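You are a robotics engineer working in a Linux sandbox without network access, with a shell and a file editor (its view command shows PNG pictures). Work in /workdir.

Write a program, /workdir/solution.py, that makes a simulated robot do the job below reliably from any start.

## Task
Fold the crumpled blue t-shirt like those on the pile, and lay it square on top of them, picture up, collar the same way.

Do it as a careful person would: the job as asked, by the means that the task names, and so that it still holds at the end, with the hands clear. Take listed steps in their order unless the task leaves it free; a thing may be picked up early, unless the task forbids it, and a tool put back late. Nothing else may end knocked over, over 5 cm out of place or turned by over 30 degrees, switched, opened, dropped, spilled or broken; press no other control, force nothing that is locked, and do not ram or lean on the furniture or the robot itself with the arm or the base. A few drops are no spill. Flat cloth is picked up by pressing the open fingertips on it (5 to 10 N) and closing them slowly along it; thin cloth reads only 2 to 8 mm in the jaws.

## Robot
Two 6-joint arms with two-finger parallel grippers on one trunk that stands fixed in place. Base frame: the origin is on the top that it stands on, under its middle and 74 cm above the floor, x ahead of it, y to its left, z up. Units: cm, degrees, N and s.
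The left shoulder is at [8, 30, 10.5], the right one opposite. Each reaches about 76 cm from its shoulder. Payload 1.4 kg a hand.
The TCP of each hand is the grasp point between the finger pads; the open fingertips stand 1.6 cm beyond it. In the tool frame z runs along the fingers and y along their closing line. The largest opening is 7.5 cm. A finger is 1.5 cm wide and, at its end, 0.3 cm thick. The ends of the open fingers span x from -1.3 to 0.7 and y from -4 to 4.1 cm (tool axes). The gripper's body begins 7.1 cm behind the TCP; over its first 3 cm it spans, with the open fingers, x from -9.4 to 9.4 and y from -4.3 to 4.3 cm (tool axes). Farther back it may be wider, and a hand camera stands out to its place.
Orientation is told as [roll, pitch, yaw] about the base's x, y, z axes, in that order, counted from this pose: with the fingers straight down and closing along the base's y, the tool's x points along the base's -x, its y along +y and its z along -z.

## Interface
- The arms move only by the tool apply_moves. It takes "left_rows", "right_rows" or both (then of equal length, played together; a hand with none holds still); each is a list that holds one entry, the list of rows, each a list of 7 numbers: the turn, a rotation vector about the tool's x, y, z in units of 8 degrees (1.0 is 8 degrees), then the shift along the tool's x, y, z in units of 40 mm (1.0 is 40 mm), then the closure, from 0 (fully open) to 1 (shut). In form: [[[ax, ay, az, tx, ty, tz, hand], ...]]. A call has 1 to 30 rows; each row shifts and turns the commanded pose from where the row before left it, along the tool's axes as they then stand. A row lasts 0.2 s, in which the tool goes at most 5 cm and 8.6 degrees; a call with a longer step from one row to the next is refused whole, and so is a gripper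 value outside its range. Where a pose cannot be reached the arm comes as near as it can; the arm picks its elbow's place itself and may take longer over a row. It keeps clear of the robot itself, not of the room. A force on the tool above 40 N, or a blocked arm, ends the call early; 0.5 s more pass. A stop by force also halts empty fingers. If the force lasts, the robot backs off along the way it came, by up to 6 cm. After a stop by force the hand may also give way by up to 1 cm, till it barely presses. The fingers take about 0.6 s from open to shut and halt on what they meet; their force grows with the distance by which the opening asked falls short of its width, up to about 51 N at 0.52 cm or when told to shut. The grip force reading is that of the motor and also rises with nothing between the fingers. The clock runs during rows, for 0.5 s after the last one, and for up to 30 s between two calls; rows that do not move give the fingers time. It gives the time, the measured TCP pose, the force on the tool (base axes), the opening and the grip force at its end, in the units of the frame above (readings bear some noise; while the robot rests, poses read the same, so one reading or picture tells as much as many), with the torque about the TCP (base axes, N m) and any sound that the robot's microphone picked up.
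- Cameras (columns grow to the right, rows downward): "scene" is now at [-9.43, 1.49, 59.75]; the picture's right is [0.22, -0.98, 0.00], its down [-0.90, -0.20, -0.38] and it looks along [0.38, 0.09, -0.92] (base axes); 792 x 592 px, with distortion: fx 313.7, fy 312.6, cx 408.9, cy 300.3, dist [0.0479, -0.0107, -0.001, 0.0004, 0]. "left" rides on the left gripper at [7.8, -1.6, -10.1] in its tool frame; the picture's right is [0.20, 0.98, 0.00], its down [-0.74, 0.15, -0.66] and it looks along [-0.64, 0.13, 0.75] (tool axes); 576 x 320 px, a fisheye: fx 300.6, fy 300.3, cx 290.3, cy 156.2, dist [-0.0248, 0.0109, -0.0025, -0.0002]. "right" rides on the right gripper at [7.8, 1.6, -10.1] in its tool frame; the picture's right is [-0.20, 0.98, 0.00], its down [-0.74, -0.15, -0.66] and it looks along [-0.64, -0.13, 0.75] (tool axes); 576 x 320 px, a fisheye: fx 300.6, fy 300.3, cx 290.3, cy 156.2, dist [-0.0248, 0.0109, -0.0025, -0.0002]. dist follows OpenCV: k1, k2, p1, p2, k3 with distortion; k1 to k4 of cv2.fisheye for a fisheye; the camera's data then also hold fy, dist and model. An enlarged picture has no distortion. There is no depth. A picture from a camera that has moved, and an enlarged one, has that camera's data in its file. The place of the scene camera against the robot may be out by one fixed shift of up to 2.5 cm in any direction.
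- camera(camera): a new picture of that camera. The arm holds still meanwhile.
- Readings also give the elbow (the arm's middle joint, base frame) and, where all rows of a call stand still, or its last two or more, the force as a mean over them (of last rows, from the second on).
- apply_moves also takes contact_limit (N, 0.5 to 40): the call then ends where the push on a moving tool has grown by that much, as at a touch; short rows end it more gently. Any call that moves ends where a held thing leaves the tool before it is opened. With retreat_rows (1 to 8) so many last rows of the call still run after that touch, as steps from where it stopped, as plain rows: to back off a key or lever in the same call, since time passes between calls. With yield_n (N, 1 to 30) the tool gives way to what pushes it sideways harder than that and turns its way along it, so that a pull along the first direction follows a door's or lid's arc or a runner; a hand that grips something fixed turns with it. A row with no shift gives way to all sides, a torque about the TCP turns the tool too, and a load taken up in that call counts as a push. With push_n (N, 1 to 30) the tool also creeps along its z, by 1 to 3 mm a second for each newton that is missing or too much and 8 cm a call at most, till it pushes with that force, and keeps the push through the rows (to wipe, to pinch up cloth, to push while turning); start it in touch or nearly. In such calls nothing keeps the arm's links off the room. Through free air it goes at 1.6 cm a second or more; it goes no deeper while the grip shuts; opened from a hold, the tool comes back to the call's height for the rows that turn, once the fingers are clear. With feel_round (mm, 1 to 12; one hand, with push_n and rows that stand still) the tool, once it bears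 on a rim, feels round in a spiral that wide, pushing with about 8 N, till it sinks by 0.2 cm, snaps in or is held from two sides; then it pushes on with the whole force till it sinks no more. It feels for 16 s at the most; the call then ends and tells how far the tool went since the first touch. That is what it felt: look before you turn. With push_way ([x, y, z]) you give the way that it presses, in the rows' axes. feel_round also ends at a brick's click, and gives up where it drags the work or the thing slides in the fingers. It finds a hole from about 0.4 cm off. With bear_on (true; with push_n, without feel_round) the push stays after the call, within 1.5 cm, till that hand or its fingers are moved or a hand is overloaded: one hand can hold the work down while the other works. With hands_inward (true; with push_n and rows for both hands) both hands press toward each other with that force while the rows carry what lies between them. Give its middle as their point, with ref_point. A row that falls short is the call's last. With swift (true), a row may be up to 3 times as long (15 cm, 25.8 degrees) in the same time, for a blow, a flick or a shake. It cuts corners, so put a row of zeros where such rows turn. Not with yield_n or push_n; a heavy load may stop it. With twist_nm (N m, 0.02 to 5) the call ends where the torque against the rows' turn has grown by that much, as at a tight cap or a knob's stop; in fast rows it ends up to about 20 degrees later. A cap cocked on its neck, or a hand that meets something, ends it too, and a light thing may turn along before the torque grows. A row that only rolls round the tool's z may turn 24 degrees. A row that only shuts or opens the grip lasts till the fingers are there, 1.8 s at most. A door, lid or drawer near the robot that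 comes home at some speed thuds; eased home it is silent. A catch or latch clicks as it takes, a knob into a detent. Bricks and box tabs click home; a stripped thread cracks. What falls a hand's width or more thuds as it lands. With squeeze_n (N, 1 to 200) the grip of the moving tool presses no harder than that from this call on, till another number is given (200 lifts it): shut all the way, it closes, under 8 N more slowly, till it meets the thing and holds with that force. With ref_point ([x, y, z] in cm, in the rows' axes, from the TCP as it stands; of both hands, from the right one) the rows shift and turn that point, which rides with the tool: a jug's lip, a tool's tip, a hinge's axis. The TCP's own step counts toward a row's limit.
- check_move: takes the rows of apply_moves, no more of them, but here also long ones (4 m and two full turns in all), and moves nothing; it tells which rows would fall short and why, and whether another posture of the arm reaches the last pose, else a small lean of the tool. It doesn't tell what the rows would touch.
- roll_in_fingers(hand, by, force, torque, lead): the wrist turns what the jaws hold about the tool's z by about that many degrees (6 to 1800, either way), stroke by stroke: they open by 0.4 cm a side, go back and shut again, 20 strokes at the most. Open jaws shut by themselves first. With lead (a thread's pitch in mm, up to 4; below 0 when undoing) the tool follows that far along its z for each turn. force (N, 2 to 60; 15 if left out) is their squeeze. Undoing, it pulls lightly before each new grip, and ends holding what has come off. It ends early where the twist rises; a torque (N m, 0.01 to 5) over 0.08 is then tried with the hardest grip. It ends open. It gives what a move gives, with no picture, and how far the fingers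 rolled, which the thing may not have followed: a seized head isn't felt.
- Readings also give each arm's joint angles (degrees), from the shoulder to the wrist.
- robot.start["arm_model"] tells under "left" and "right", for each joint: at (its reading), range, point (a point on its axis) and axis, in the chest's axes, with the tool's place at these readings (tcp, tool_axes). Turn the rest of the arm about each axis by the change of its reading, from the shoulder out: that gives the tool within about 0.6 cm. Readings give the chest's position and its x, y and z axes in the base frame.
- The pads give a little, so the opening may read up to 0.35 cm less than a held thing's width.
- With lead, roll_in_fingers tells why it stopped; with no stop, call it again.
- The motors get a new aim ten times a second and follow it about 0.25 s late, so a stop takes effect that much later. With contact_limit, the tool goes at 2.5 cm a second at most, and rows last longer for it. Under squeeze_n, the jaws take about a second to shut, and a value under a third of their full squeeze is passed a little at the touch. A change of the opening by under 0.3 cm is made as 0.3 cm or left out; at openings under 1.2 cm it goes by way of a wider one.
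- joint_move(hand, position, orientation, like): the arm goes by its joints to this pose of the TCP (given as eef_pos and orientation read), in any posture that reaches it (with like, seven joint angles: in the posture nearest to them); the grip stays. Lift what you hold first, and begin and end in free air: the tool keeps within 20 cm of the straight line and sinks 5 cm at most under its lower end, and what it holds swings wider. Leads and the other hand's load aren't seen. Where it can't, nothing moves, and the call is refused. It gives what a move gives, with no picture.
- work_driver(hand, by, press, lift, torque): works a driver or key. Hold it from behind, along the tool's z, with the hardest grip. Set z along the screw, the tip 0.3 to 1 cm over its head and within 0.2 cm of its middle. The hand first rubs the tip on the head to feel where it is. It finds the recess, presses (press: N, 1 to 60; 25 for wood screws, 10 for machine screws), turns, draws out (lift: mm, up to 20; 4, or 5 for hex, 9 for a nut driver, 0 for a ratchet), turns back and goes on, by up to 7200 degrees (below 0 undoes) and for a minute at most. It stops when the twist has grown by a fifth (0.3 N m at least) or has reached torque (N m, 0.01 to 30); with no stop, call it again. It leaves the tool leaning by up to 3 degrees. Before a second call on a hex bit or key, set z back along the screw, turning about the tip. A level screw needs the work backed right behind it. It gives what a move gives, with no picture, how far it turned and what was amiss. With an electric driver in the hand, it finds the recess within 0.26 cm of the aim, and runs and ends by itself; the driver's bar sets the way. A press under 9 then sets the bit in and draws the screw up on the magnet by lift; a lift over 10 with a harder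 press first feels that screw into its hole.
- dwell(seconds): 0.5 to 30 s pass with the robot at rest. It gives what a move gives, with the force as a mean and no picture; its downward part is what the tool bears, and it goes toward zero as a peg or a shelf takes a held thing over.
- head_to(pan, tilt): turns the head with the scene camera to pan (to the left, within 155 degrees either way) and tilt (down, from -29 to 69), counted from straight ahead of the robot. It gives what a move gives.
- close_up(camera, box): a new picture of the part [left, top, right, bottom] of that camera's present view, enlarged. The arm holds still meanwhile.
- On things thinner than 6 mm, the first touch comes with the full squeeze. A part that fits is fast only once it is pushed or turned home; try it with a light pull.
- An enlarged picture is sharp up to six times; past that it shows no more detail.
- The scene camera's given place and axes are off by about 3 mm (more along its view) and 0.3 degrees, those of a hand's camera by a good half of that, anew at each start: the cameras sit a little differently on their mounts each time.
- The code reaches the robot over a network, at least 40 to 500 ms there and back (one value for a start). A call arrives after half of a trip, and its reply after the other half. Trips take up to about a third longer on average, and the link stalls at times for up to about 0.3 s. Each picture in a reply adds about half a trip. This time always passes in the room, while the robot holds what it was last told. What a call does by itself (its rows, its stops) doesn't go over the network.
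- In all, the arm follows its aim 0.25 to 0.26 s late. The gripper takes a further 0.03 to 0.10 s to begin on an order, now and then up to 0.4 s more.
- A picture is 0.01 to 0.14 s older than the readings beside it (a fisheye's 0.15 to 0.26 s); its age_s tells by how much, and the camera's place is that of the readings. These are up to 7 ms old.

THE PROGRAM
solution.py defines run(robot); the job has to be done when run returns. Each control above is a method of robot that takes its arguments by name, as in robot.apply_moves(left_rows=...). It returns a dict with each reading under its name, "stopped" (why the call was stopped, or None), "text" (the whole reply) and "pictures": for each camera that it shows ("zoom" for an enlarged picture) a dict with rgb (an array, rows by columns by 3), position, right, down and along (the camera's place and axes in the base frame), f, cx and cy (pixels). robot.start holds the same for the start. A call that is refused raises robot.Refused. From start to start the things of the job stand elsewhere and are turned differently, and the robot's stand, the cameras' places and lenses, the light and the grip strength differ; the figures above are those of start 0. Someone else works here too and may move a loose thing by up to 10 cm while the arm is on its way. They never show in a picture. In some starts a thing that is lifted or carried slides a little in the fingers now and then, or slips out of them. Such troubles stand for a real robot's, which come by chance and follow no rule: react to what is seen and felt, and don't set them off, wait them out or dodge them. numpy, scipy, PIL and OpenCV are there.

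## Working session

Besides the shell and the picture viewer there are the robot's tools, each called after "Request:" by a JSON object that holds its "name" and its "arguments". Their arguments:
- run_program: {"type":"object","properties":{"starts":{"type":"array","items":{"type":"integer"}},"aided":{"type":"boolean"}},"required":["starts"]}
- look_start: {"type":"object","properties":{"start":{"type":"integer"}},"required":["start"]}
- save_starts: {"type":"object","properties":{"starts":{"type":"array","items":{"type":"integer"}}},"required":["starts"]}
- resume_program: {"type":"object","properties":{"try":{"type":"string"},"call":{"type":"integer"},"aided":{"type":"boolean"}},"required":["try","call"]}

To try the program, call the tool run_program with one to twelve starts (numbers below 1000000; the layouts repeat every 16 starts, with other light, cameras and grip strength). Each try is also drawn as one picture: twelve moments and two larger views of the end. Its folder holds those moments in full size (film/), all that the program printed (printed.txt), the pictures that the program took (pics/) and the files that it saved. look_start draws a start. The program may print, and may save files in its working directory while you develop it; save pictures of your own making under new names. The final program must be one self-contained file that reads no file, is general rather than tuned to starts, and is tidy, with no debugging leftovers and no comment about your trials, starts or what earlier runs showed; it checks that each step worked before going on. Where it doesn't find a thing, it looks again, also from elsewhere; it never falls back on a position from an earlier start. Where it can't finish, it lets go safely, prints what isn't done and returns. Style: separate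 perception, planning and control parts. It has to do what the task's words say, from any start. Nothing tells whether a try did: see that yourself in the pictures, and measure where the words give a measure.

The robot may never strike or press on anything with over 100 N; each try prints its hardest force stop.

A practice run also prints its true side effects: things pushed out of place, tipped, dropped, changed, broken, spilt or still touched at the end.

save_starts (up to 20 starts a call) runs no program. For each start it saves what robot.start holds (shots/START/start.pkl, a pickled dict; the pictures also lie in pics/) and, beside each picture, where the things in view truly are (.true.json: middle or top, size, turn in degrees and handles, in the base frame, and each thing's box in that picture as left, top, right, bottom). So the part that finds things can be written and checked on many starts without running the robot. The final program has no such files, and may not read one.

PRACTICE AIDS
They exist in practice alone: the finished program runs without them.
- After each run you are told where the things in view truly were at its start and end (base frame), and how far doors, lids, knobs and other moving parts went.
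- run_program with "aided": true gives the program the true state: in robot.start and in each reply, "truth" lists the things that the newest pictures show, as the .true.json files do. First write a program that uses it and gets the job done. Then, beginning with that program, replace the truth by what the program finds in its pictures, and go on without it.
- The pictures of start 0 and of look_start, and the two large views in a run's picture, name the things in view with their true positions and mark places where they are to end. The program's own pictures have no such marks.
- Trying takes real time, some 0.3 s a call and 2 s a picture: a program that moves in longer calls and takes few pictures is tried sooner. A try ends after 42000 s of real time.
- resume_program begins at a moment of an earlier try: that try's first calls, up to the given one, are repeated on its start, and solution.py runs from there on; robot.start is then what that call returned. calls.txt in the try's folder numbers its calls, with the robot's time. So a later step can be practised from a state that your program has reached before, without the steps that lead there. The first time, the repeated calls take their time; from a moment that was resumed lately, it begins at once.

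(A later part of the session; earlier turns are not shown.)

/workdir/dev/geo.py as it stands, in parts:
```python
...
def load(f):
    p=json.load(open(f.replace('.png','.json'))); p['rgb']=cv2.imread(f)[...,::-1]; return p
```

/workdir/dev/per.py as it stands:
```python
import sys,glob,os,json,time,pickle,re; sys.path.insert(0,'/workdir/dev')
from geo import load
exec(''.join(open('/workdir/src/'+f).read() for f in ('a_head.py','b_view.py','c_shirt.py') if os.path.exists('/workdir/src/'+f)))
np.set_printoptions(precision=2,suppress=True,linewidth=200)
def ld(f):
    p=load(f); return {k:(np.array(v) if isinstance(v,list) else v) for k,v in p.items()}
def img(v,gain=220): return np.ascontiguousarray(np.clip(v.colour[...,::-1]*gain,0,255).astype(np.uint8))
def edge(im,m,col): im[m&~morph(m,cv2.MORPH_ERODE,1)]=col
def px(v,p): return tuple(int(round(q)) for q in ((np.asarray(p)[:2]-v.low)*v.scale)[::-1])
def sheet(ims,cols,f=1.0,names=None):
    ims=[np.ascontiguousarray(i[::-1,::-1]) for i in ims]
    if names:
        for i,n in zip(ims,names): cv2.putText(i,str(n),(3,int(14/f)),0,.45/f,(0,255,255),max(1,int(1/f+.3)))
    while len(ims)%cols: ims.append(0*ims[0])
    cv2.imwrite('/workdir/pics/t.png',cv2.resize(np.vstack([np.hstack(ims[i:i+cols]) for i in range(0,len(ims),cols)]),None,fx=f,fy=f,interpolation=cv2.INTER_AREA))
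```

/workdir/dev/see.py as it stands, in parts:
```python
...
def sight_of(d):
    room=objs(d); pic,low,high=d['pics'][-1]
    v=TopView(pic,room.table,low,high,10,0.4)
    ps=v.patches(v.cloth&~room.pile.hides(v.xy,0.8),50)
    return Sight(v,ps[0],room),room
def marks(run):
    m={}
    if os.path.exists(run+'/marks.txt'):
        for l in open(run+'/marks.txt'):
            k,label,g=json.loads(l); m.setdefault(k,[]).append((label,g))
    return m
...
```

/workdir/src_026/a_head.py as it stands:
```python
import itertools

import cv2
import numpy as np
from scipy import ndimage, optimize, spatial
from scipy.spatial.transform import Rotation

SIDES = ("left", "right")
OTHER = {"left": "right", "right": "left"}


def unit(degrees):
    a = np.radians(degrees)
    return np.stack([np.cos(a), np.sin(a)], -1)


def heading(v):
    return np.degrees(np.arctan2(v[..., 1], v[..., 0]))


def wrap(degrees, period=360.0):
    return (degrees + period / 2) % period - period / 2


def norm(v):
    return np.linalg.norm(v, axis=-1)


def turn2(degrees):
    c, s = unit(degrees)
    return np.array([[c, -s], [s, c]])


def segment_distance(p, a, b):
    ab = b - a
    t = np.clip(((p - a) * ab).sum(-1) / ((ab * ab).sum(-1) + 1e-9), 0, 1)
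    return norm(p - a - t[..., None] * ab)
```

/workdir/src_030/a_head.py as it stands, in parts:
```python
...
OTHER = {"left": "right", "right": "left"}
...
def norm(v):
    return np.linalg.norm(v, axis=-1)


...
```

View /workdir/pics/t.png

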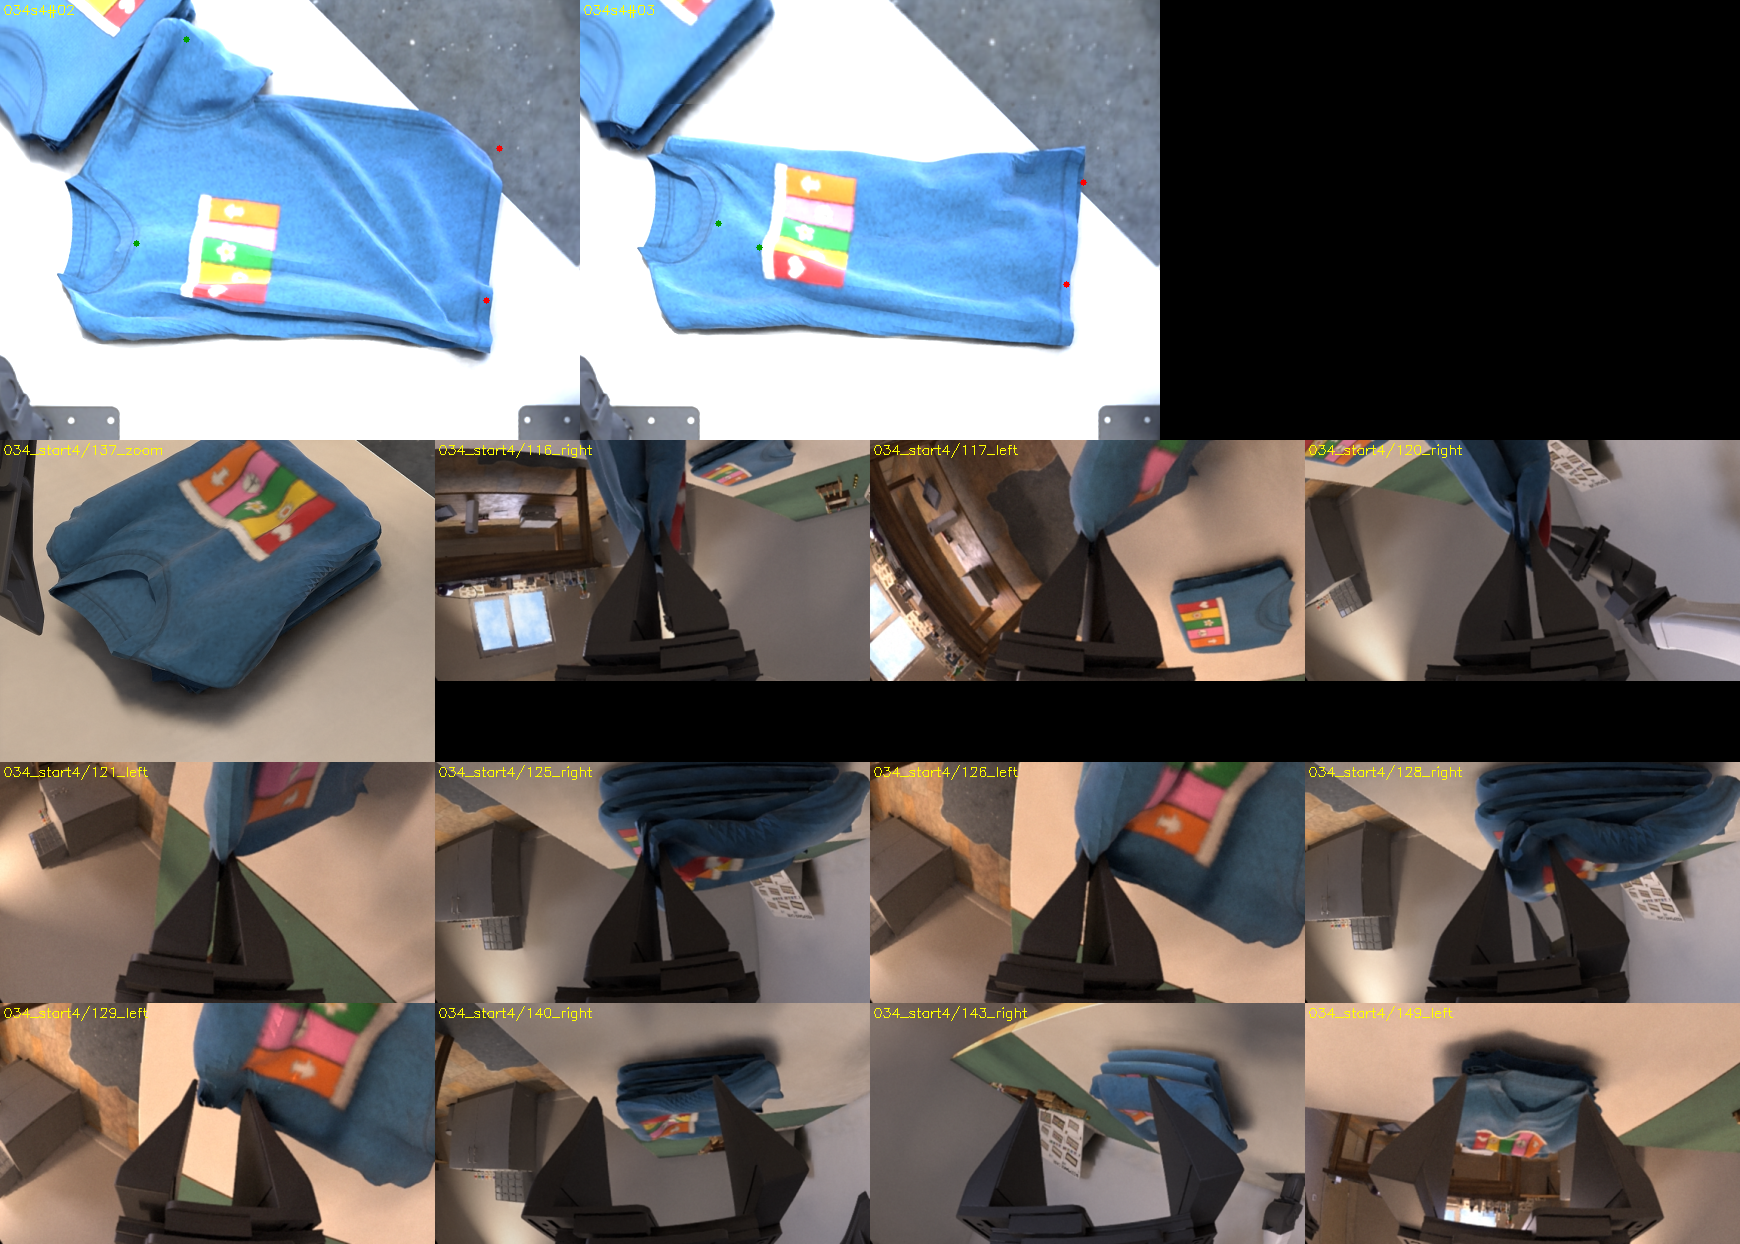

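```bash
cd /workdir; cat > /tmp/t.py <<'EOF'
import sys; sys.argv=sys.argv[:1]
exec(open('/workdir/dev/see.py').read().split("if __name__")[0])
for run in sorted(glob.glob('/workdir/runs/0[23][062]_start*')):
    if not os.path.exists(run+'/marks.txt') or run.split('/')[-1][:3] not in ('026','030','032'): continue
    m=marks(run); out=[]
    for k,v in m.items():
        if v[0][0]=='tail':
            d=pickle.load(open(f'{run}/look{k:02d}.pkl','rb')); s,room=sight_of(d)
            st=eval('{'+open(run+'/states.txt').read()+'}'); t=max((t for t in st if float(t)<=d['t']+1e-6),key=float)
            side=list(v[0][1])[0]; held=np.array(st[t][OTHER[side]][:2]); g=np.array(v[0][1][side][:2])
            tr=np.array(d['truth']['own_corners'])[:,:2]
            nxt=m.get(k+1,[['-']])[0][0]
            out.append(f"#{k} tip {norm(s.outline.points-held).max():.1f} grasp {norm(g-held):.1f} at {g} true {norm(tr-held).round()} d {norm(tr-g).round()} -> {nxt}")
    for o in out: print(run.split('/')[-1],o)
EOF
python3 /tmp/t.py
```

```text
026_start0 #2 tip 43.7 grasp 40.3 at [14.01 19.71] true [27. 43. 38.  3.] d [23.  3.  7. 38.] -> hem
026_start0 #6 tip 38.6 grasp 36.0 at [18.89 15.97] true [28. 28.  4. 34.] d [10. 10. 32.  3.] -> end
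026_start1 #2 tip 42.4 grasp 38.4 at [15.53 17.63] true [22. 42. 39.  4.] d [21.  9.  5. 38.] -> hem
026_start1 #6 tip 41.6 grasp 39.1 at [30.38 18.36] true [ 8.  7. 28. 32.] d [33. 32. 12. 10.] -> end
026_start10 #2 tip 43.2 grasp 40.4 at [20.37 20.4 ] true [22. 43. 41.  2.] d [18. 11.  0. 39.] -> hem
026_start12 #2 tip 34.6 grasp 31.7 at [26.02 11.51] true [14. 20. 34.  0.] d [17. 15.  2. 32.] -> hem
026_start2 #2 tip 44.6 grasp 39.9 at [17.17 19.76] true [25. 44. 40.  3.] d [17. 11.  3. 40.] -> hem
026_start3 #2 tip 43.2 grasp 38.6 at [11.41 17.14] true [21. 43. 40.  2.] d [22. 19.  5. 37.] -> hem
026_start3 #5 tip 42.6 grasp 40.0 at [28.02 19.56] true [42. 30.  2. 32.] d [ 3. 15. 38. 11.] -> end
026_start4 #2 tip 43.3 grasp 40.8 at [15.61 20.29] true [29. 43. 39.  3.] d [21.  3.  6. 38.] -> hem
026_start4 #7 tip 42.8 grasp 40.6 at [22.68 20.55] true [13.  4. 31. 43.] d [28. 39.  9.  2.] -> end
026_start5 #2 tip 44.6 grasp 39.0 at [15.62 18.46] true [24. 44. 40.  2.] d [20. 13.  6. 38.] -> hem
026_start6 #2 tip 42.8 grasp 40.1 at [18.6  19.99] true [24. 41. 40.  2.] d [17. 10.  1. 39.] -> hem
026_start7 #2 tip 44.2 grasp 38.8 at [12.64 17.62] true [25. 44. 41.  2.] d [18. 16.  7. 37.] -> hem
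026_start8 #2 tip 43.9 grasp 41.3 at [20.02 21.29] true [24. 44. 37.  3.] d [23.  2.  4. 39.] -> hem
026_start8 #5 tip 43.3 grasp 41.1 at [25.84 20.92] true [14.  2. 32. 43.] d [28. 40. 10.  2.] -> end
026_start9 #2 tip 44.5 grasp 41.9 at [20.33 21.87] true [22. 44. 37.  3.] d [22.  2.  5. 39.] -> apex
030_start0 #2 tip 43.4 grasp 33.5 at [13.5  13.14] true [23. 43. 37.  1.] d [19. 14.  6. 32.] -> apex
030_start1 #2 tip 41.6 grasp 38.8 at [16.6  18.78] true [21. 41. 39.  2.] d [19. 12.  3. 38.] -> apex
030_start10 #2 tip 42.9 grasp 38.7 at [14.   18.34] true [22. 41. 39.  3.] d [21. 16.  5. 36.] -> apex
030_start11 #2 tip 43.3 grasp 33.4 at [24.39 13.88] true [20. 43. 37.  2.] d [13. 11.  7. 32.] -> apex
030_start12 #3 tip 43.9 grasp 36.3 at [14.8  15.89] true [20. 43. 38.  2.] d [20. 10.  4. 35.] -> hem
030_start14 #2 tip 44.5 grasp 41.9 at [19.18 22.2 ] true [27. 43. 34.  2.] d [19.  1.  8. 40.] -> apex
030_start2 #2 tip 42.6 grasp 40.1 at [20.83 20.64] true [27. 43. 36.  2.] d [15.  2.  4. 40.] -> apex
030_start2 #5 tip 42.0 grasp 39.4 at [24.84 19.73] true [41. 21.  3. 30.] d [ 2. 19. 37. 12.] -> apex
030_start3 #2 tip 41.2 grasp 36.3 at [13.51 15.83] true [24. 41. 37.  2.] d [20.  9.  6. 34.] -> hem
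030_start4 #2 tip 42.1 grasp 36.9 at [12.66 16.19] true [21. 42. 39.  2.] d [20. 17.  5. 35.] -> hem
030_start5 #2 tip 43.8 grasp 34.0 at [29.31 13.71] true [23. 44. 37.  1.] d [11. 11. 11. 33.] -> apex
030_start8 #2 tip 43.7 grasp 41.2 at [17.88 21.49] true [20. 43. 36.  1.] d [24.  2.  6. 40.] -> apex
030_start9 #2 tip 43.2 grasp 40.6 at [18.21 20.96] true [21. 43. 35.  3.] d [24.  2.  6. 39.] -> apex
032_start4 #4 tip 39.5 grasp 36.9 at [23.8  17.35] true [ 5. 11. 29. 25.] d [33. 26. 10. 12.] -> apex
```

```bash
cd /workdir && wc -l src/* dev/*.py dev/*.sh && cat src/a_head.py src/b_view.py
```

```text
    41 src/a_head.py
   197 src/b_view.py
   145 src/c_shirt.py
   171 src/d_motion.py
   161 src/d_steps.py
   179 src/e_control.py
   176 src/g_job.py
   120 dev/base.py
    83 dev/devtools.py
    20 dev/e1.py
    11 dev/e10.py
    45 dev/e11.py
     9 dev/e12.py
     6 dev/e13.py
    14 dev/e14.py
     9 dev/e15.py
    13 dev/e16.py
    12 dev/e17.py
    37 dev/e2.py
    29 dev/e3.py
    12 dev/e4.py
     6 dev/e5.py
     8 dev/e6.py
    11 dev/e7.py
     9 dev/e8.py
    14 dev/e9.py
     7 dev/ed.py
    10 dev/fakeroom.py
    30 dev/fitcol.py
    34 dev/fitcol2.py
    35 dev/fitcol3.py
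    35 dev/geo.py
    14 dev/heap.py
    16 dev/hemfeat.py
    26 dev/kin.py
   146 dev/lib.py
   332 dev/lib2.py
    37 dev/mock.py
    16 dev/mont.py
    15 dev/per.py
    13 dev/pl.py
     9 dev/res.py
    47 dev/see.py
    13 dev/tv.py
     5 dev/x.py
    27 dev/zoom.py
     8 dev/both.sh
     2 dev/lg.sh
    13 dev/mk.sh
     3 dev/show.sh
     2 dev/sum.sh
  2433 total
import itertools
import re
from collections import namedtuple

import cv2
import numpy as np
from scipy import ndimage, optimize, spatial
from scipy.spatial.transform import Rotation

SIDES = ("left", "right")
OTHER = {"left": "right", "right": "left"}


def unit(degrees):
    a = np.radians(degrees)
    return np.stack([np.cos(a), np.sin(a)], -1)


def heading(v):
    return np.degrees(np.arctan2(v[..., 1], v[..., 0]))


def wrap(degrees, period=360.0):
    return (degrees + period / 2) % period - period / 2


def norm(v):
    return np.linalg.norm(v, axis=-1)


def turn2(degrees):
    c, s = unit(degrees)
    return np.array([[c, -s], [s, c]])


def segment_distance(p, a, b):
    ab = b - a
    t = np.clip(((p - a) * ab).sum(-1) / ((ab * ab).sum(-1) + 1e-9), 0, 1)
    return norm(p - a - t[..., None] * ab)


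# ======================================================================
# Perception: pictures, table and pile
# ======================================================================

PRINT_SIZE = np.array([12.4, 8.3])
PRINT_HUES = ((355, 12), (47, 12), (135, 30), (322, 18), (21, 12))
FOLDED_HEIGHT = 2.1
ROUNDED_EDGE = 1.0


def project(picture, points):
    offset = points - picture["position"]
    depth = np.maximum(offset @ picture["along"], 1e-3)
    return np.stack([picture["cx"] + picture["f"] * (offset @ picture["right"]) / depth,
                     picture["cy"] + picture["f"] * (offset @ picture["down"]) / depth], -1)


def raised(xy, z):
    return np.concatenate([xy, np.full(np.shape(xy)[:-1] + (1,), z)], -1)


def sample(image, index):
    return ndimage.map_coordinates(image, np.moveaxis(index, -1, 0), order=1, mode="nearest")


def disc(radius):
    return cv2.getStructuringElement(cv2.MORPH_ELLIPSE, (2 * max(1, round(radius)) + 1,) * 2)


def morph(mask, operation, radius):
    return cv2.morphologyEx(mask.astype(np.uint8), operation, disc(radius)) > 0


def blobs(mask, least):
    """The connected parts of a mask that have so many pixels, the largest first."""
    labels, _ = ndimage.label(mask)
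    sizes = np.bincount(labels.ravel())
    return [labels == k for k in np.argsort(-sizes) if k and sizes[k] >= least]


def camera_shift(picture):
    """The error of the camera's given place, from the inner ends of the arms' foot plates."""
    grey = cv2.GaussianBlur(np.log(picture["rgb"].mean(2).astype(np.float32) + 20), (0, 0), 1.2)
    along, across = np.linspace(20.8, 24.5, 6), np.linspace(3.5, 8.5, 12)
    edge = [(2.5, y, 0.0, -1, 0) for y in along] + [(9.5, y, 0.4, 1, 0) for y in along] + [(x, 20.0, 0.0, 0, -1) for x in across]
    edge = np.vstack([edge, np.array(edge) * [1, -1, 1, 1, -1]])
    points, normals = edge[:, :3], raised(edge[:, 3:], 0.0)

    def contrast(shift, reach):
        outer, inner = (sample(grey, project(picture, points + k * reach * normals - shift[..., None, :])[..., ::-1]) for k in (1, -1))
        return np.minimum(outer - inner, 1.0).mean(-1)

    best = np.zeros(3)
    for span, reach in ((3.6, 0.35), (0.6, 0.1)):
        steps = np.linspace(-span, span, 25)
        shifts = best + np.stack(np.meshgrid(steps, steps, steps), -1).reshape(-1, 3)
        best = shifts[contrast(shifts, reach).argmax()]
    return best if contrast(best, 0.3) > 0.4 else None


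def rectify(picture, low, high, scale, z):
    """The picture as if taken from straight above the level z: the places of its pixels and their colours."""
    xy = np.asarray(low, float) + np.moveaxis(np.indices((np.subtract(high, low) * scale).astype(int)), 0, -1) / scale
    pixels = project(picture, raised(xy, z)).astype(np.float32)
    smooth = cv2.GaussianBlur(picture["rgb"].astype(np.float32), (0, 0), 0.7)
    return xy, cv2.remap(smooth, pixels[..., 0], pixels[..., 1], cv2.INTER_LINEAR)


class Table:
    """The colour of the table's top and its free edge."""

    LOW, HIGH = np.array([15.0, -40.0]), np.array([75.0, 38.0])

    def __init__(self, picture):
        xy, rgb = rectify(picture, self.LOW, self.HIGH, 4, 0.0)
        near = norm(xy - [15, 0]) < 22
        light = rgb.sum(-1) >= 0.72 * np.percentile(rgb[near].sum(-1), 95)
        self.white = np.median(rgb[near & light], 0)
        colour = rgb / self.white
        bare = morph((colour.min(-1) > 0.8 * colour.max(-1)) & (colour.max(-1) > 0.55), cv2.MORPH_OPEN, 4)
        points = np.vstack([xy[part] for part in blobs(bare, 100) if (part & near).any()])
        hull = spatial.ConvexHull(points)
        ends = points[hull.simplices]
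        border = ((ends < self.LOW + 0.5).all(1) | (ends > self.HIGH - 0.8).all(1)).any(1)
        self.edge = hull.equations[np.argmax(norm(ends[:, 0] - ends[:, 1]) / (1 + 100 * border))]

    def margin(self, xy):
        """How far inside of the free edge these places are."""
        return -(xy @ self.edge[:2] + self.edge[2])


class TopView:
    """Colours, against the table's own, as seen from straight above. The first index runs along x, the second along y."""

    def __init__(self, picture, table, low, high, scale, z):
        self.low, self.scale, self.z, self.eye = np.array(low, float), scale, z, picture["position"]
        self.xy, rgb = rectify(picture, low, high, scale, z)
        self.colour = (rgb / table.white).astype(np.float32)
        self.hue, self.saturation, self.value = np.moveaxis(cv2.cvtColor(self.colour, cv2.COLOR_RGB2HSV), -1, 0)
        red, green, blue = np.moveaxis(cv2.GaussianBlur(self.colour, (0, 0), 0.08 * scale), -1, 0)
        self.blue = morph((blue > 1.58 * red + 0.005) & (green > 1.22 * red) & (blue > 1.12 * green), cv2.MORPH_OPEN, 0.2 * scale)
        dyed = (self.saturation > 0.3) & (self.value > 0.25) & ~self.blue & (table.margin(self.xy) > 0.5)
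        self.dyed = morph(dyed & (ndimage.distance_transform_edt(~self.blue) < 6 * scale), cv2.MORPH_OPEN, 0.3 * scale)
        bar = morph(self.dyed, cv2.MORPH_DILATE, 2 * scale) & morph(self.blue | self.dyed, cv2.MORPH_CLOSE, 1.2 * scale)
        self.cloth = ndimage.binary_fill_holes(self.blue | self.dyed | bar)

    def at(self, image, xy):
        return sample(image.astype(np.float32), (xy - self.low) * self.scale)

    def on_level(self, xy, z):
        """Where the things that show at xy stand, if they are at the height z."""
        return self.eye[:2] + (xy - self.eye[:2]) * (self.eye[2] - z) / (self.eye[2] - self.z)

    def patches(self, mask, area):
        return blobs(mask, area * self.scale ** 2)


class Print:
    """What shows of the picture on a shirt: five stripes, red at the left as the collar points up."""

    def __init__(self, view, cloth):
        stripes = [cloth & ~view.blue & (view.saturation > 0.25) & (view.value > 0.25) & (np.abs(wrap(view.hue - hue)) < reach)
                   for hue, reach in PRINT_HUES]
        stripes = [morph(stripe, cv2.MORPH_OPEN, 0.2 * view.scale) for stripe in stripes]
        self.stripes = {k: view.xy[s].mean(0) for k, s in enumerate(stripes) if s.sum() > 1.5 * view.scale ** 2}
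        self.up = self.centre = None
        self.whole = False
        if len(self.stripes) < 2:
            return
        self.up = float(heading(np.polyfit(list(self.stripes), np.array(list(self.stripes.values())), 1)[0])) + 90
        patch = blobs(morph(cloth & ~view.blue, cv2.MORPH_OPEN, 0.4 * view.scale), 0)
        if not patch:
            return
        points = view.xy[max(patch, key=lambda part: (part & np.any(stripes, 0)).sum())]
        self.centre, self.area = points.mean(0), len(points) / view.scale ** 2
        self.whole = len(self.stripes) >= 4 and self.area > 0.76 * PRINT_SIZE.prod()
        if self.whole:
            self.up += min(np.arange(-10, 10, 0.25), key=lambda a: self.extent(points, self.up + a).prod())
        self.size = self.extent(points, self.up)

    @staticmethod
    def extent(points, up):
        return np.ptp(np.percentile(points @ turn2(up - 90), [2, 98], axis=0), axis=0) / 0.96


class Pile:
    """The stack of folded shirts: the middle of its top, its size and height, and the heading of its collar."""

    def __init__(self, view, cloth, picture):
        self.up, self.axes = picture.up, turn2(picture.up - 90)
        rise = view.z + (view.eye[2] - view.z) * (1 - PRINT_SIZE[0] / picture.size[0])
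        self.height = FOLDED_HEIGHT * max(1, round(rise / FOLDED_HEIGHT))
        foot, top = (view.on_level(view.xy[cloth], z) @ self.axes for z in (0.5, self.height - 0.7))
        low = np.maximum(*(np.percentile(points, 0.3, axis=0) for points in (foot, top)))
        high = np.minimum(*(np.percentile(points, 99.7, axis=0) for points in (foot, top)))
        self.print_centre = view.on_level(picture.centre, self.height)
        middle = (low + high) / 2
        middle[0] = (middle[0] + self.print_centre @ self.axes[:, 0]) / 2
        self.centre, self.size = self.axes @ middle, high - low + 2 * ROUNDED_EDGE
        self.shadow = spatial.ConvexHull(view.on_level(view.xy[cloth], 0.0)).equations

    def distance(self, xy):
        """How far outside of the pile's foot these places are."""
        beyond = np.abs((xy - self.centre) @ self.axes) - self.size / 2
        return norm(np.maximum(beyond, 0)) + np.minimum(beyond.max(-1), 0)

    def hides(self, xy, reach):
        """Whether the pile shows at these places of the table's top, or within reach of them."""
        return (xy @ self.shadow[:, :2].T + self.shadow[:, 2]).max(-1) < reach


def find_pile(view):
    """The small patch of cloth that shows its whole print."""
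    for cloth in view.patches(view.cloth, 250):
        picture = Print(view, cloth)
        if picture.whole:
            pile = Pile(view, cloth, picture)
            if pile.size.max() < 27 and pile.size[0] < 0.92 * pile.size[1]:
                return pile
    return None


class Room:
    """What the arms have to keep clear of. A wall is reckoned with behind the table."""

    TABLE_DEPTH = 75.0

    def __init__(self):
        self.table = self.pile = None

    def floor(self, xy):
        if self.pile is None:
            return np.zeros(np.shape(xy)[:-1])
        return self.pile.height * np.clip(1 - self.pile.distance(xy) / 1.5, 0, 1)

    def wall_distance(self, xy):
        return self.TABLE_DEPTH - (self.table.margin(xy) if self.table else 0 * xy[..., 0])
```

```bash
cd /workdir && cat src/c_shirt.py src/d_motion.py
```

```text
# ======================================================================
# Perception: the shirt
# ======================================================================

# The flat shirt, measured from the middle of its print: across (toward the orange stripe) and toward the collar.
HALF_WIDTH = 16.0
HEM_LEVEL = -26.0
SHOULDER_LEVEL = 14.3
NECK_LEVEL = 16.3
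WAIST_LEVEL = -6.5
HEM_INSET = 2.4

Strip = namedtuple("Strip", "waist up width")


class Outline:
    """The closed edge of a patch of cloth, counter-clockwise in even steps, with its corners and stitched stretches."""

    STEP = 0.25

    def __init__(self, view, cloth):
        contour = max(cv2.findContours(cloth.astype(np.uint8), cv2.RETR_EXTERNAL, cv2.CHAIN_APPROX_NONE)[0], key=len)
        raw = ndimage.gaussian_filter1d(view.low + contour[:, 0, ::-1] / view.scale, 1.5, axis=0, mode="wrap")
        if cv2.contourArea(raw.astype(np.float32), oriented=True) < 0:
            raw = raw[::-1]
        length = np.r_[0, np.cumsum(norm(np.diff(raw, axis=0)))]
        self.points = np.stack([np.interp(np.arange(0, length[-1], self.STEP), length, column) for column in raw.T], 1)
        self.inward = unit(heading(self.ahead(0.75) - self.ahead(-0.75)) + 90)
        self.stitch = self.stitching(view)

    def ahead(self, distance):
        return np.roll(self.points, -round(distance / self.STEP), 0)

    def bend(self, reach):
        """By how many degrees the edge turns at each point, between the points so far before and after it."""
        return wrap(heading(self.ahead(reach) - self.points) - heading(self.points - self.ahead(-reach)))

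    def stitching(self, view):
        """How much darker a thin line is, that runs beside the edge as the seam of a hem does."""
        depths = np.arange(0.5, 2.5, 0.1)
        shade = np.log(view.at(view.colour[..., 1:].mean(-1), self.points[:, None] + depths[:, None] * self.inward[:, None]) + 0.02)
        shade = ndimage.gaussian_filter(shade, (2.0, 0.7), mode=("wrap", "nearest"))
        line = np.minimum(shade[:, :-8], shade[:, 8:]) - shade[:, 4:-4]
        return ndimage.gaussian_filter1d(np.clip(line.max(1), 0, 0.12), 4, mode="wrap")

    def corners(self):
        bend = self.bend(2.0)
        return np.nonzero((bend > 40) & (bend == ndimage.maximum_filter1d(bend, 13, mode="wrap")))[0]


class Sight:
    """The shirt as it lies on the table."""

    def __init__(self, view, cloth, room):
        self.view, self.cloth, self.outline, self.print = view, cloth, Outline(view, cloth), Print(view, cloth)
        points = self.outline.points
        self.free = (room.table.margin(points) > 1.0) & ~room.pile.hides(points, 1.6)
        self.area, self.centre = cloth.sum() / view.scale ** 2, view.xy[cloth].mean(0)

    def inside(self, index, depth):
        """The place on the cloth that lies so deep behind this point of the outline."""
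        near = self.view.xy[self.cloth & (norm(self.view.xy - self.outline.points[index]) < depth + 1.5)]
        way = near.mean(0) - self.outline.points[index]
        return self.outline.points[index] + depth * way / norm(way)

    def hem(self):
        """The two ends, counter-clockwise, of a straight edge with square corners that is stitched or lies below the print."""
        outline, best, most = self.outline, None, 0.47
        for first, last in itertools.permutations(outline.corners(), 2):
            stretch = (first + np.arange((last - first) % len(outline.points) + 1)) % len(outline.points)
            ends = outline.points[[first, last]]
            chord, inward = norm(ends[1] - ends[0]), heading(ends[1] - ends[0]) + 90
            if not (26 < chord < 2 * HALF_WIDTH + 2.5 and len(stretch) * outline.STEP < 1.085 * chord and self.free[stretch].all()):
                continue
            flanks = heading(np.array([outline.ahead(-3.5)[first], outline.ahead(3.5)[last]]) - ends)
            if np.abs(wrap(flanks - inward)).max() > 28 or np.abs((outline.points[stretch] - ends[0]) @ unit(inward)).max() > 3.6:
                continue
            evidence = np.minimum(outline.stitch[stretch] / 0.035, 1).mean()
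            if self.print.centre is not None:
                askew, aside = abs(wrap(self.print.up - inward)), abs((self.print.centre - ends.mean(0)) @ unit(inward - 90))
                evidence += 1 if askew < 15 and aside < 4 else -1 if askew > 45 else 0
            if evidence > most:
                best, most = ends, evidence
        return best


class Figure:
    """A shirt that lies face up, measured in the frame of its print: across (toward the orange stripe) and toward the collar."""

    def __init__(self, sight):
        self.sight, self.origin, self.up = sight, sight.print.centre, sight.print.up
        self.near = self.far = None
        folds = [self.edge(facing, across, (HEM_LEVEL + 2, 10)) for facing, across in ((180, (-12.5, -6)), (0, (6, 12.5)))]
        folds = [fold for fold in itertools.takewhile(lambda fold: len(fold) > 90, folds)]
        if folds:
            self.up -= np.degrees(np.arctan(np.mean([np.polyfit(fold[:, 1], fold[:, 0], 1)[0] for fold in folds])))
            self.near = np.median(self.edge(180, (-13.5, -5), (HEM_LEVEL + 2, 10))[:, 0])
        if len(folds) == 2:
            self.far = np.median(self.edge(0, (5, 13.5), (HEM_LEVEL + 2, 10))[:, 0])

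    def points(self):
        return (self.sight.outline.points - self.origin) @ turn2(self.up - 90)

    def place(self, across, along):
        return self.origin + turn2(self.up - 90) @ [across, along]

    def edge(self, facing, across, along):
        """The free points of the outline in a window that face this way (0: to the orange side)."""
        points, outward = self.points(), heading(-self.sight.outline.inward) - self.up + 90
        inside = ((points > [across[0], along[0]]) & (points < [across[1], along[1]])).all(1)
        return points[inside & self.sight.free & (np.abs(wrap(outward - facing)) < 50)]

    def line(self, at_hem, at_shoulder):
        """The ends of a fold line, just inside of the hem and of the shoulder, so far across; None if the hem is not there."""
        hem = self.edge(-90, (at_hem - 4, at_hem + 3), (HEM_LEVEL - 3, HEM_LEVEL + 3))
        shoulder = self.edge(90 - 20 * np.sign(at_shoulder), (at_shoulder - 1, at_shoulder + 1), (SHOULDER_LEVEL - 2.5, SHOULDER_LEVEL + 2.5))
        if len(hem) < 8:
            return None
        top = np.median(shoulder[:, 1]) if len(shoulder) > 3 else SHOULDER_LEVEL - 0.5
        return self.place(at_hem, np.median(hem[:, 1]) + HEM_INSET), self.place(at_shoulder, top - 1.6)

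    def red_line(self, half):
        """The line for the first fold of a flat shirt, so far from its middle."""
        side = self.edge(180, (-HALF_WIDTH - 4, -HALF_WIDTH + 3.5), (HEM_LEVEL + 2, HEM_LEVEL + 14))
        if self.near is not None or len(side) < 20:
            return None
        return self.line((np.percentile(side[:, 0], 20) + HALF_WIDTH) / 2 - half, -half)

    def orange_line(self, width):
        """The line for the second fold, so far from the first."""
        if self.near is None or self.far is not None or self.points()[:, 0].min() < self.near - 2:
            return None
        return self.line(self.near + width, self.near + width)

    def strip(self, width):
        """The waist, heading and width of a shirt whose sides are both neatly folded under; else None."""
        if self.far is None:
            return None
        points, middle = self.points(), (self.near + self.far) / 2
        hem, neck = np.median(points[(points[:, 1] < -15) & (np.abs(points[:, 0] - middle) < 6), 1]), points[:, 1].max()
        sticking_out = max(points[:, 0].max() - self.far, self.near - points[:, 0].min(), hem - points[:, 1].min())
        log("   strip", np.array([self.near, self.far, hem, neck, sticking_out]))  # DEV
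        if abs(self.far - self.near - width) > 2.5 or abs(middle) > 2 or sticking_out > 2 or abs(neck - hem - NECK_LEVEL + HEM_LEVEL) > 3:
            return None
        return Strip(self.place(middle, WAIST_LEVEL), self.up, self.far - self.near)
# ======================================================================
# Planning: arm motion
# ======================================================================

CLEARANCES = 1.4, 2.4, 3.6
SLACK = 14.0, 20.0, 20.0
TIP = 1.6


def tool_axes(attitude):
    """Tool axes for (yaw, lean, tilt): the fingers lean toward the heading yaw, and tilt to its left."""
    (c, cl, ct), (s, sl, st) = (f(np.radians(np.moveaxis(attitude, -1, 0))) for f in (np.cos, np.sin))
    ahead, y, up = np.stack([c, s, 0 * c], -1), np.stack([-s * ct, c * ct, st], -1), np.stack([s * st, -c * st, ct], -1)
    cl, sl = cl[..., None], sl[..., None]
    return np.stack([-ahead * cl - up * sl, y, ahead * sl - up * cl], -1)


def shortfall(values, least):
    return np.maximum(0, least - values) ** 2


class ArmModel:
    """Closed-form kinematics of one arm, and balls that cover its links."""

    HAND = np.array([[0.3, 4.3, 1.6, 0.6], [0.3, -4.3, 1.6, 0.6], [-0.6, 6.5, -6.5, 1.1], [-0.6, -6.5, -6.5, 1.1],
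                     [-8.7, 5.2, -6.2, 1.4], [-8.7, -5.2, -6.2, 1.4], [-4.2, 7.8, -11.7, 1.0], [-4.2, -7.8, -11.7, 1.0],
                     [-4.4, 0.0, -9.0, 3.8], [-5.0, 0.0, -18.5, 5.6], [8.5, 2.2, -11.5, 1.7], [3.8, 0.7, -13.0, 1.2]])
    RADII = np.r_[HAND[:, 3], 4.3, 3.5, 4.0, 5.0, 6.0]
    ELBOW = 15
    MAST = (([-0.4, 0.0, 0.0], [-1.6, 0.0, 3.2], 6.0), ([1.6, 0.0, 7.0], [-19.0, 0.0, 56.5], 1.8))

    def __init__(self, start, side):
        model = start["arm_model"][side]
        chest = np.array(start["chest position"])
        point = np.array(model["point"]) + chest
        tcp, axes = np.array(model["tcp"]) + chest, np.array(model["tool_axes"]).T
        self.base = point[0, :2]
        self.shoulder = np.array([norm(point[1, :2] - self.base), point[1, 2]])
        self.upper, self.fore = norm(point[3] - point[1]), norm(point[4] - point[3])
        wrist = point[6] + axes[:, 2] * ((point[5] - point[6]) @ axes[:, 2])
        self.wrist, self.neck = axes.T @ (wrist - tcp), norm(wrist - point[4])
        fore = point[4] - point[3]
        at = model["at"]
        self.crank = np.degrees(np.arctan2(fore[2], norm(fore[:2]))) + at[1] + at[3]
        self.limits = np.array(model["range"])[[1, 3, 4, 5, 6]]
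        self.hand = np.vstack([self.HAND[:, :3] * [1, -np.sign(self.base[1]), 1], self.wrist])

    def solve(self, pose):
        """Returns the margins to the joints' limits (degrees) and the balls' centres."""
        p, axes = pose[..., :3], tool_axes(pose[..., 3:6])
        hand = p[..., None, :] + np.einsum("...ij,kj->...ki", axes, self.hand - [0, 0, TIP])
        flat = hand[..., -1, :2] - self.base
        r = norm(flat) + 1e-9
        out = np.concatenate([flat / r[..., None], 0 * r[..., None]], -1)
        up = np.array([0.0, 0.0, 1.0])
        across = np.cross(up, out)
        z = axes[..., 2]
        pitch = np.arctan2((z * out).sum(-1), -z[..., 2])
        sway = np.degrees(np.arcsin(np.clip((z * across).sum(-1), -1, 1)))
        axis5 = out * np.cos(pitch)[..., None] + up * np.sin(pitch)[..., None]
        roll = np.degrees(np.arctan2((axes[..., 1] * axis5).sum(-1), -(axes[..., 0] * axis5).sum(-1)))
        dr = r - self.neck * np.sin(pitch) - self.shoulder[0]
        dz = hand[..., -1, 2] + self.neck * np.cos(pitch) - self.shoulder[1]
        d = np.hypot(dr, dz)
        rise = np.arctan2(dz, dr) + np.arccos(
            np.clip((d * d + self.upper ** 2 - self.fore ** 2) / (2 * d * self.upper), -1, 1))
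        er, ez = self.upper * np.cos(rise), self.upper * np.sin(rise)
        q2 = 90 - np.degrees(rise)
        q3 = self.crank - q2 - np.degrees(np.arctan2(dz - ez, dr - er))
        q = np.stack([q2, q3, 180 - np.degrees(pitch) - q2 - q3, 90 + sway, roll], -1)
        reach = np.stack([8 * (self.upper + self.fore - d), 2 * (r - 4), 62 - np.abs(sway)], -1)
        margins = np.concatenate([q - self.limits[:, 0], self.limits[:, 1] - q, reach], -1)

        def place(a, b):
            return np.r_[self.base, 0] + out * (a + self.shoulder[0])[..., None] + up * (b + self.shoulder[1])[..., None]

        joint4, elbow = place(dr, dz), place(er, ez)
        links = [joint4, (2 * joint4 + elbow) / 3, (joint4 + 2 * elbow) / 3, elbow, place(er / 2, ez / 2)]
        return margins, np.concatenate([hand[..., :-1, :], np.stack(links, -2)], -2)

    def trouble(self, margins, balls, room, clearance):
        """Zero for a pose that is well within reach and clear of the mast, the room and the arm itself."""
        hand, radii = balls[..., :len(self.HAND), :], self.HAND[:, 3]
        foot, up = np.r_[self.base, 0.0], np.array([0.0, 0.0, 1.0])
        gaps = [segment_distance(balls, np.array(a), np.array(b)) - r - self.RADII for a, b, r in self.MAST]
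        gaps += [segment_distance(hand, f, f + 8 * up) - 4.2 - radii for f in (foot, foot * [1, -1, 1])]
        gaps += [segment_distance(hand, foot + self.shoulder[1] * up, balls[..., self.ELBOW, None, :]) - 6.0 - radii,
                 hand[..., 2:, 2] - room.floor(hand[..., 2:, :2]) - radii[2:] + 0.7,
                 room.wall_distance(balls[..., :2]) - self.RADII]
        return shortfall(margins / 3, 1.5).sum(-1) + shortfall(np.concatenate(gaps, -1), clearance).sum(-1)


class MotionPlanner:
    """Turns way points into rows. A pose is the fingertips' x, y, z, and yaw, lean, tilt and grip; the attitude gives way."""

    SPACING = np.array([3.0, 3.0, 3.0, 12.0, 12.0, 12.0, 1.0])

    def __init__(self, start, room):
        self.models, self.room = {side: ArmModel(start, side) for side in SIDES}, room

    def azimuth(self, side, xy):
        return float(heading(np.asarray(xy[:2]) - self.models[side].base))

    def trouble(self, poses, clearance=CLEARANCES[0]):
        """The trouble of poses of one hand or of both, given by side."""
        solved = {side: self.models[side].solve(pose) for side, pose in poses.items()}
        total = sum(self.models[side].trouble(*solved[side], self.room, clearance) for side in poses)
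        if len(poses) == 2:
            left, right = (solved[side][1] for side in SIDES)
            square = (left ** 2).sum(-1)[..., :, None] + (right ** 2).sum(-1)[..., None, :] - 2 * left @ right.swapaxes(-1, -2)
            gaps = np.sqrt(np.maximum(square, 0)) - ArmModel.RADII[:, None] - ArmModel.RADII
            total = total + shortfall(gaps, clearance + 1.2).sum((-1, -2))
        return total

    def knots(self, poses, ways):
        """Both hands' wished poses at close steps, as an array of step, side and pose."""
        count = len(next(iter(ways.values())))
        table = [[poses[side] for side in SIDES]]
        for k in range(count):
            table.append([[old if side not in ways or ways[side][k][i] is None else ways[side][k][i] for i, old in enumerate(pose)]
                          for side, pose in zip(SIDES, table[-1])])
        table = np.array(table, float)
        counts = np.ceil(norm(np.diff(table, axis=0) / self.SPACING).max(1) + 1e-6).astype(int)
        return np.concatenate([table[:1]] + [np.linspace(a, b, n + 1)[1:] for a, b, n in zip(table, table[1:], counts)])

    def relax(self, wished, moving, clearance, slack=SLACK):
        """Bends the attitudes of the moving hands as little as will avoid trouble. Returns the poses and their cost."""
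        low = wished[1:, moving, 2] - self.room.floor(wished[1:, moving, :2]) < 2.9
        weight = np.ones(low.shape + (3,)) / np.square(slack)
        weight[..., 2] *= 1 + 60 * low
        weight[-1] *= 6
        probes = np.vstack([np.zeros(3 * len(moving)), 0.05 * np.eye(3 * len(moving))]).reshape(-1, 1, len(moving), 3)

        def cost(flat):
            bend = flat.reshape(weight.shape)
            poses = np.repeat(wished[None, 1:], len(probes), 0)
            poses[:, :, moving, 3:6] += bend + probes
            trouble = 60 * self.trouble({side: poses[:, :, k] for k, side in enumerate(SIDES)}, clearance)
            jerk = np.diff(bend, axis=0, prepend=0)
            slope = (trouble[1:] - trouble[0]).T.reshape(bend.shape) / 0.05 + 2 * weight * bend - 0.04 * np.diff(jerk, axis=0, append=0)
            return trouble[0].sum() + (weight * bend ** 2).sum() + 0.02 * (jerk ** 2).sum(), slope.ravel()

        outward = np.radians(heading(wished[1:, moving, :2] - [self.models[SIDES[k]].base for k in moving]) - wished[1:, moving, 3])
        guesses = [0 * weight, np.stack([0 * outward, 45 * np.cos(outward), 45 * np.sin(outward)], -1) - wished[1:, moving, 3:6] * [0, 1, 1]]
        best = None
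        for guess in guesses:
            if best is None or best.fun > 8 * len(wished):
                result = optimize.minimize(cost, guess.ravel(), jac=True, method="L-BFGS-B", options={"maxiter": 120, "ftol": 1e-5})
                best = result if best is None or result.fun < best.fun else best
        poses = wished.copy()
        poses[1:, moving, 3:6] += best.x.reshape(weight.shape)
        return poses, best.fun

    def settle(self, poses, goals, clearance):
        """The poses nearest to these goals that are free of trouble."""
        wished = self.knots(poses, {side: [point] for side, point in goals.items()})[-1]
        settled = self.relax(np.array([wished] * 4), [k for k, side in enumerate(SIDES) if side in goals], clearance)[0][-1]
        return {side: settled[k] for k, side in enumerate(SIDES) if side in goals}

    def plan(self, poses, ways, speed, clearance, slack=SLACK):
        """One pose per row for each hand that has way points (in which None keeps a value)."""
        moving = [k for k, side in enumerate(SIDES) if side in ways]
        path, _ = self.relax(self.knots(poses, ways), moving, clearance, slack)
        axes = tool_axes(path[..., 3:6])
        turns = np.degrees(np.arccos(np.clip(((axes[1:] * axes[:-1]).sum((-1, -2)) - 1) / 2, -1, 1)))
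        steps = np.abs(np.diff(path, axis=0))
        clock = np.r_[0, np.cumsum(np.max([norm(steps[..., :3]) / (0.2 * speed), turns / 7.8, steps[..., 6] / 0.3], (0, 2)) + 1e-6)]
        count = int(np.ceil(clock[-1]))
        pace = np.r_[0.3, 0.7, np.ones(count - 2), 0.7, 0.3] if count > 2 else np.ones(count)
        times = np.cumsum(pace) / pace.sum() * clock[-1]
        return {SIDES[k]: np.stack([np.interp(times, clock, column) for column in path[:, k].T], 1) for k in moving}
```

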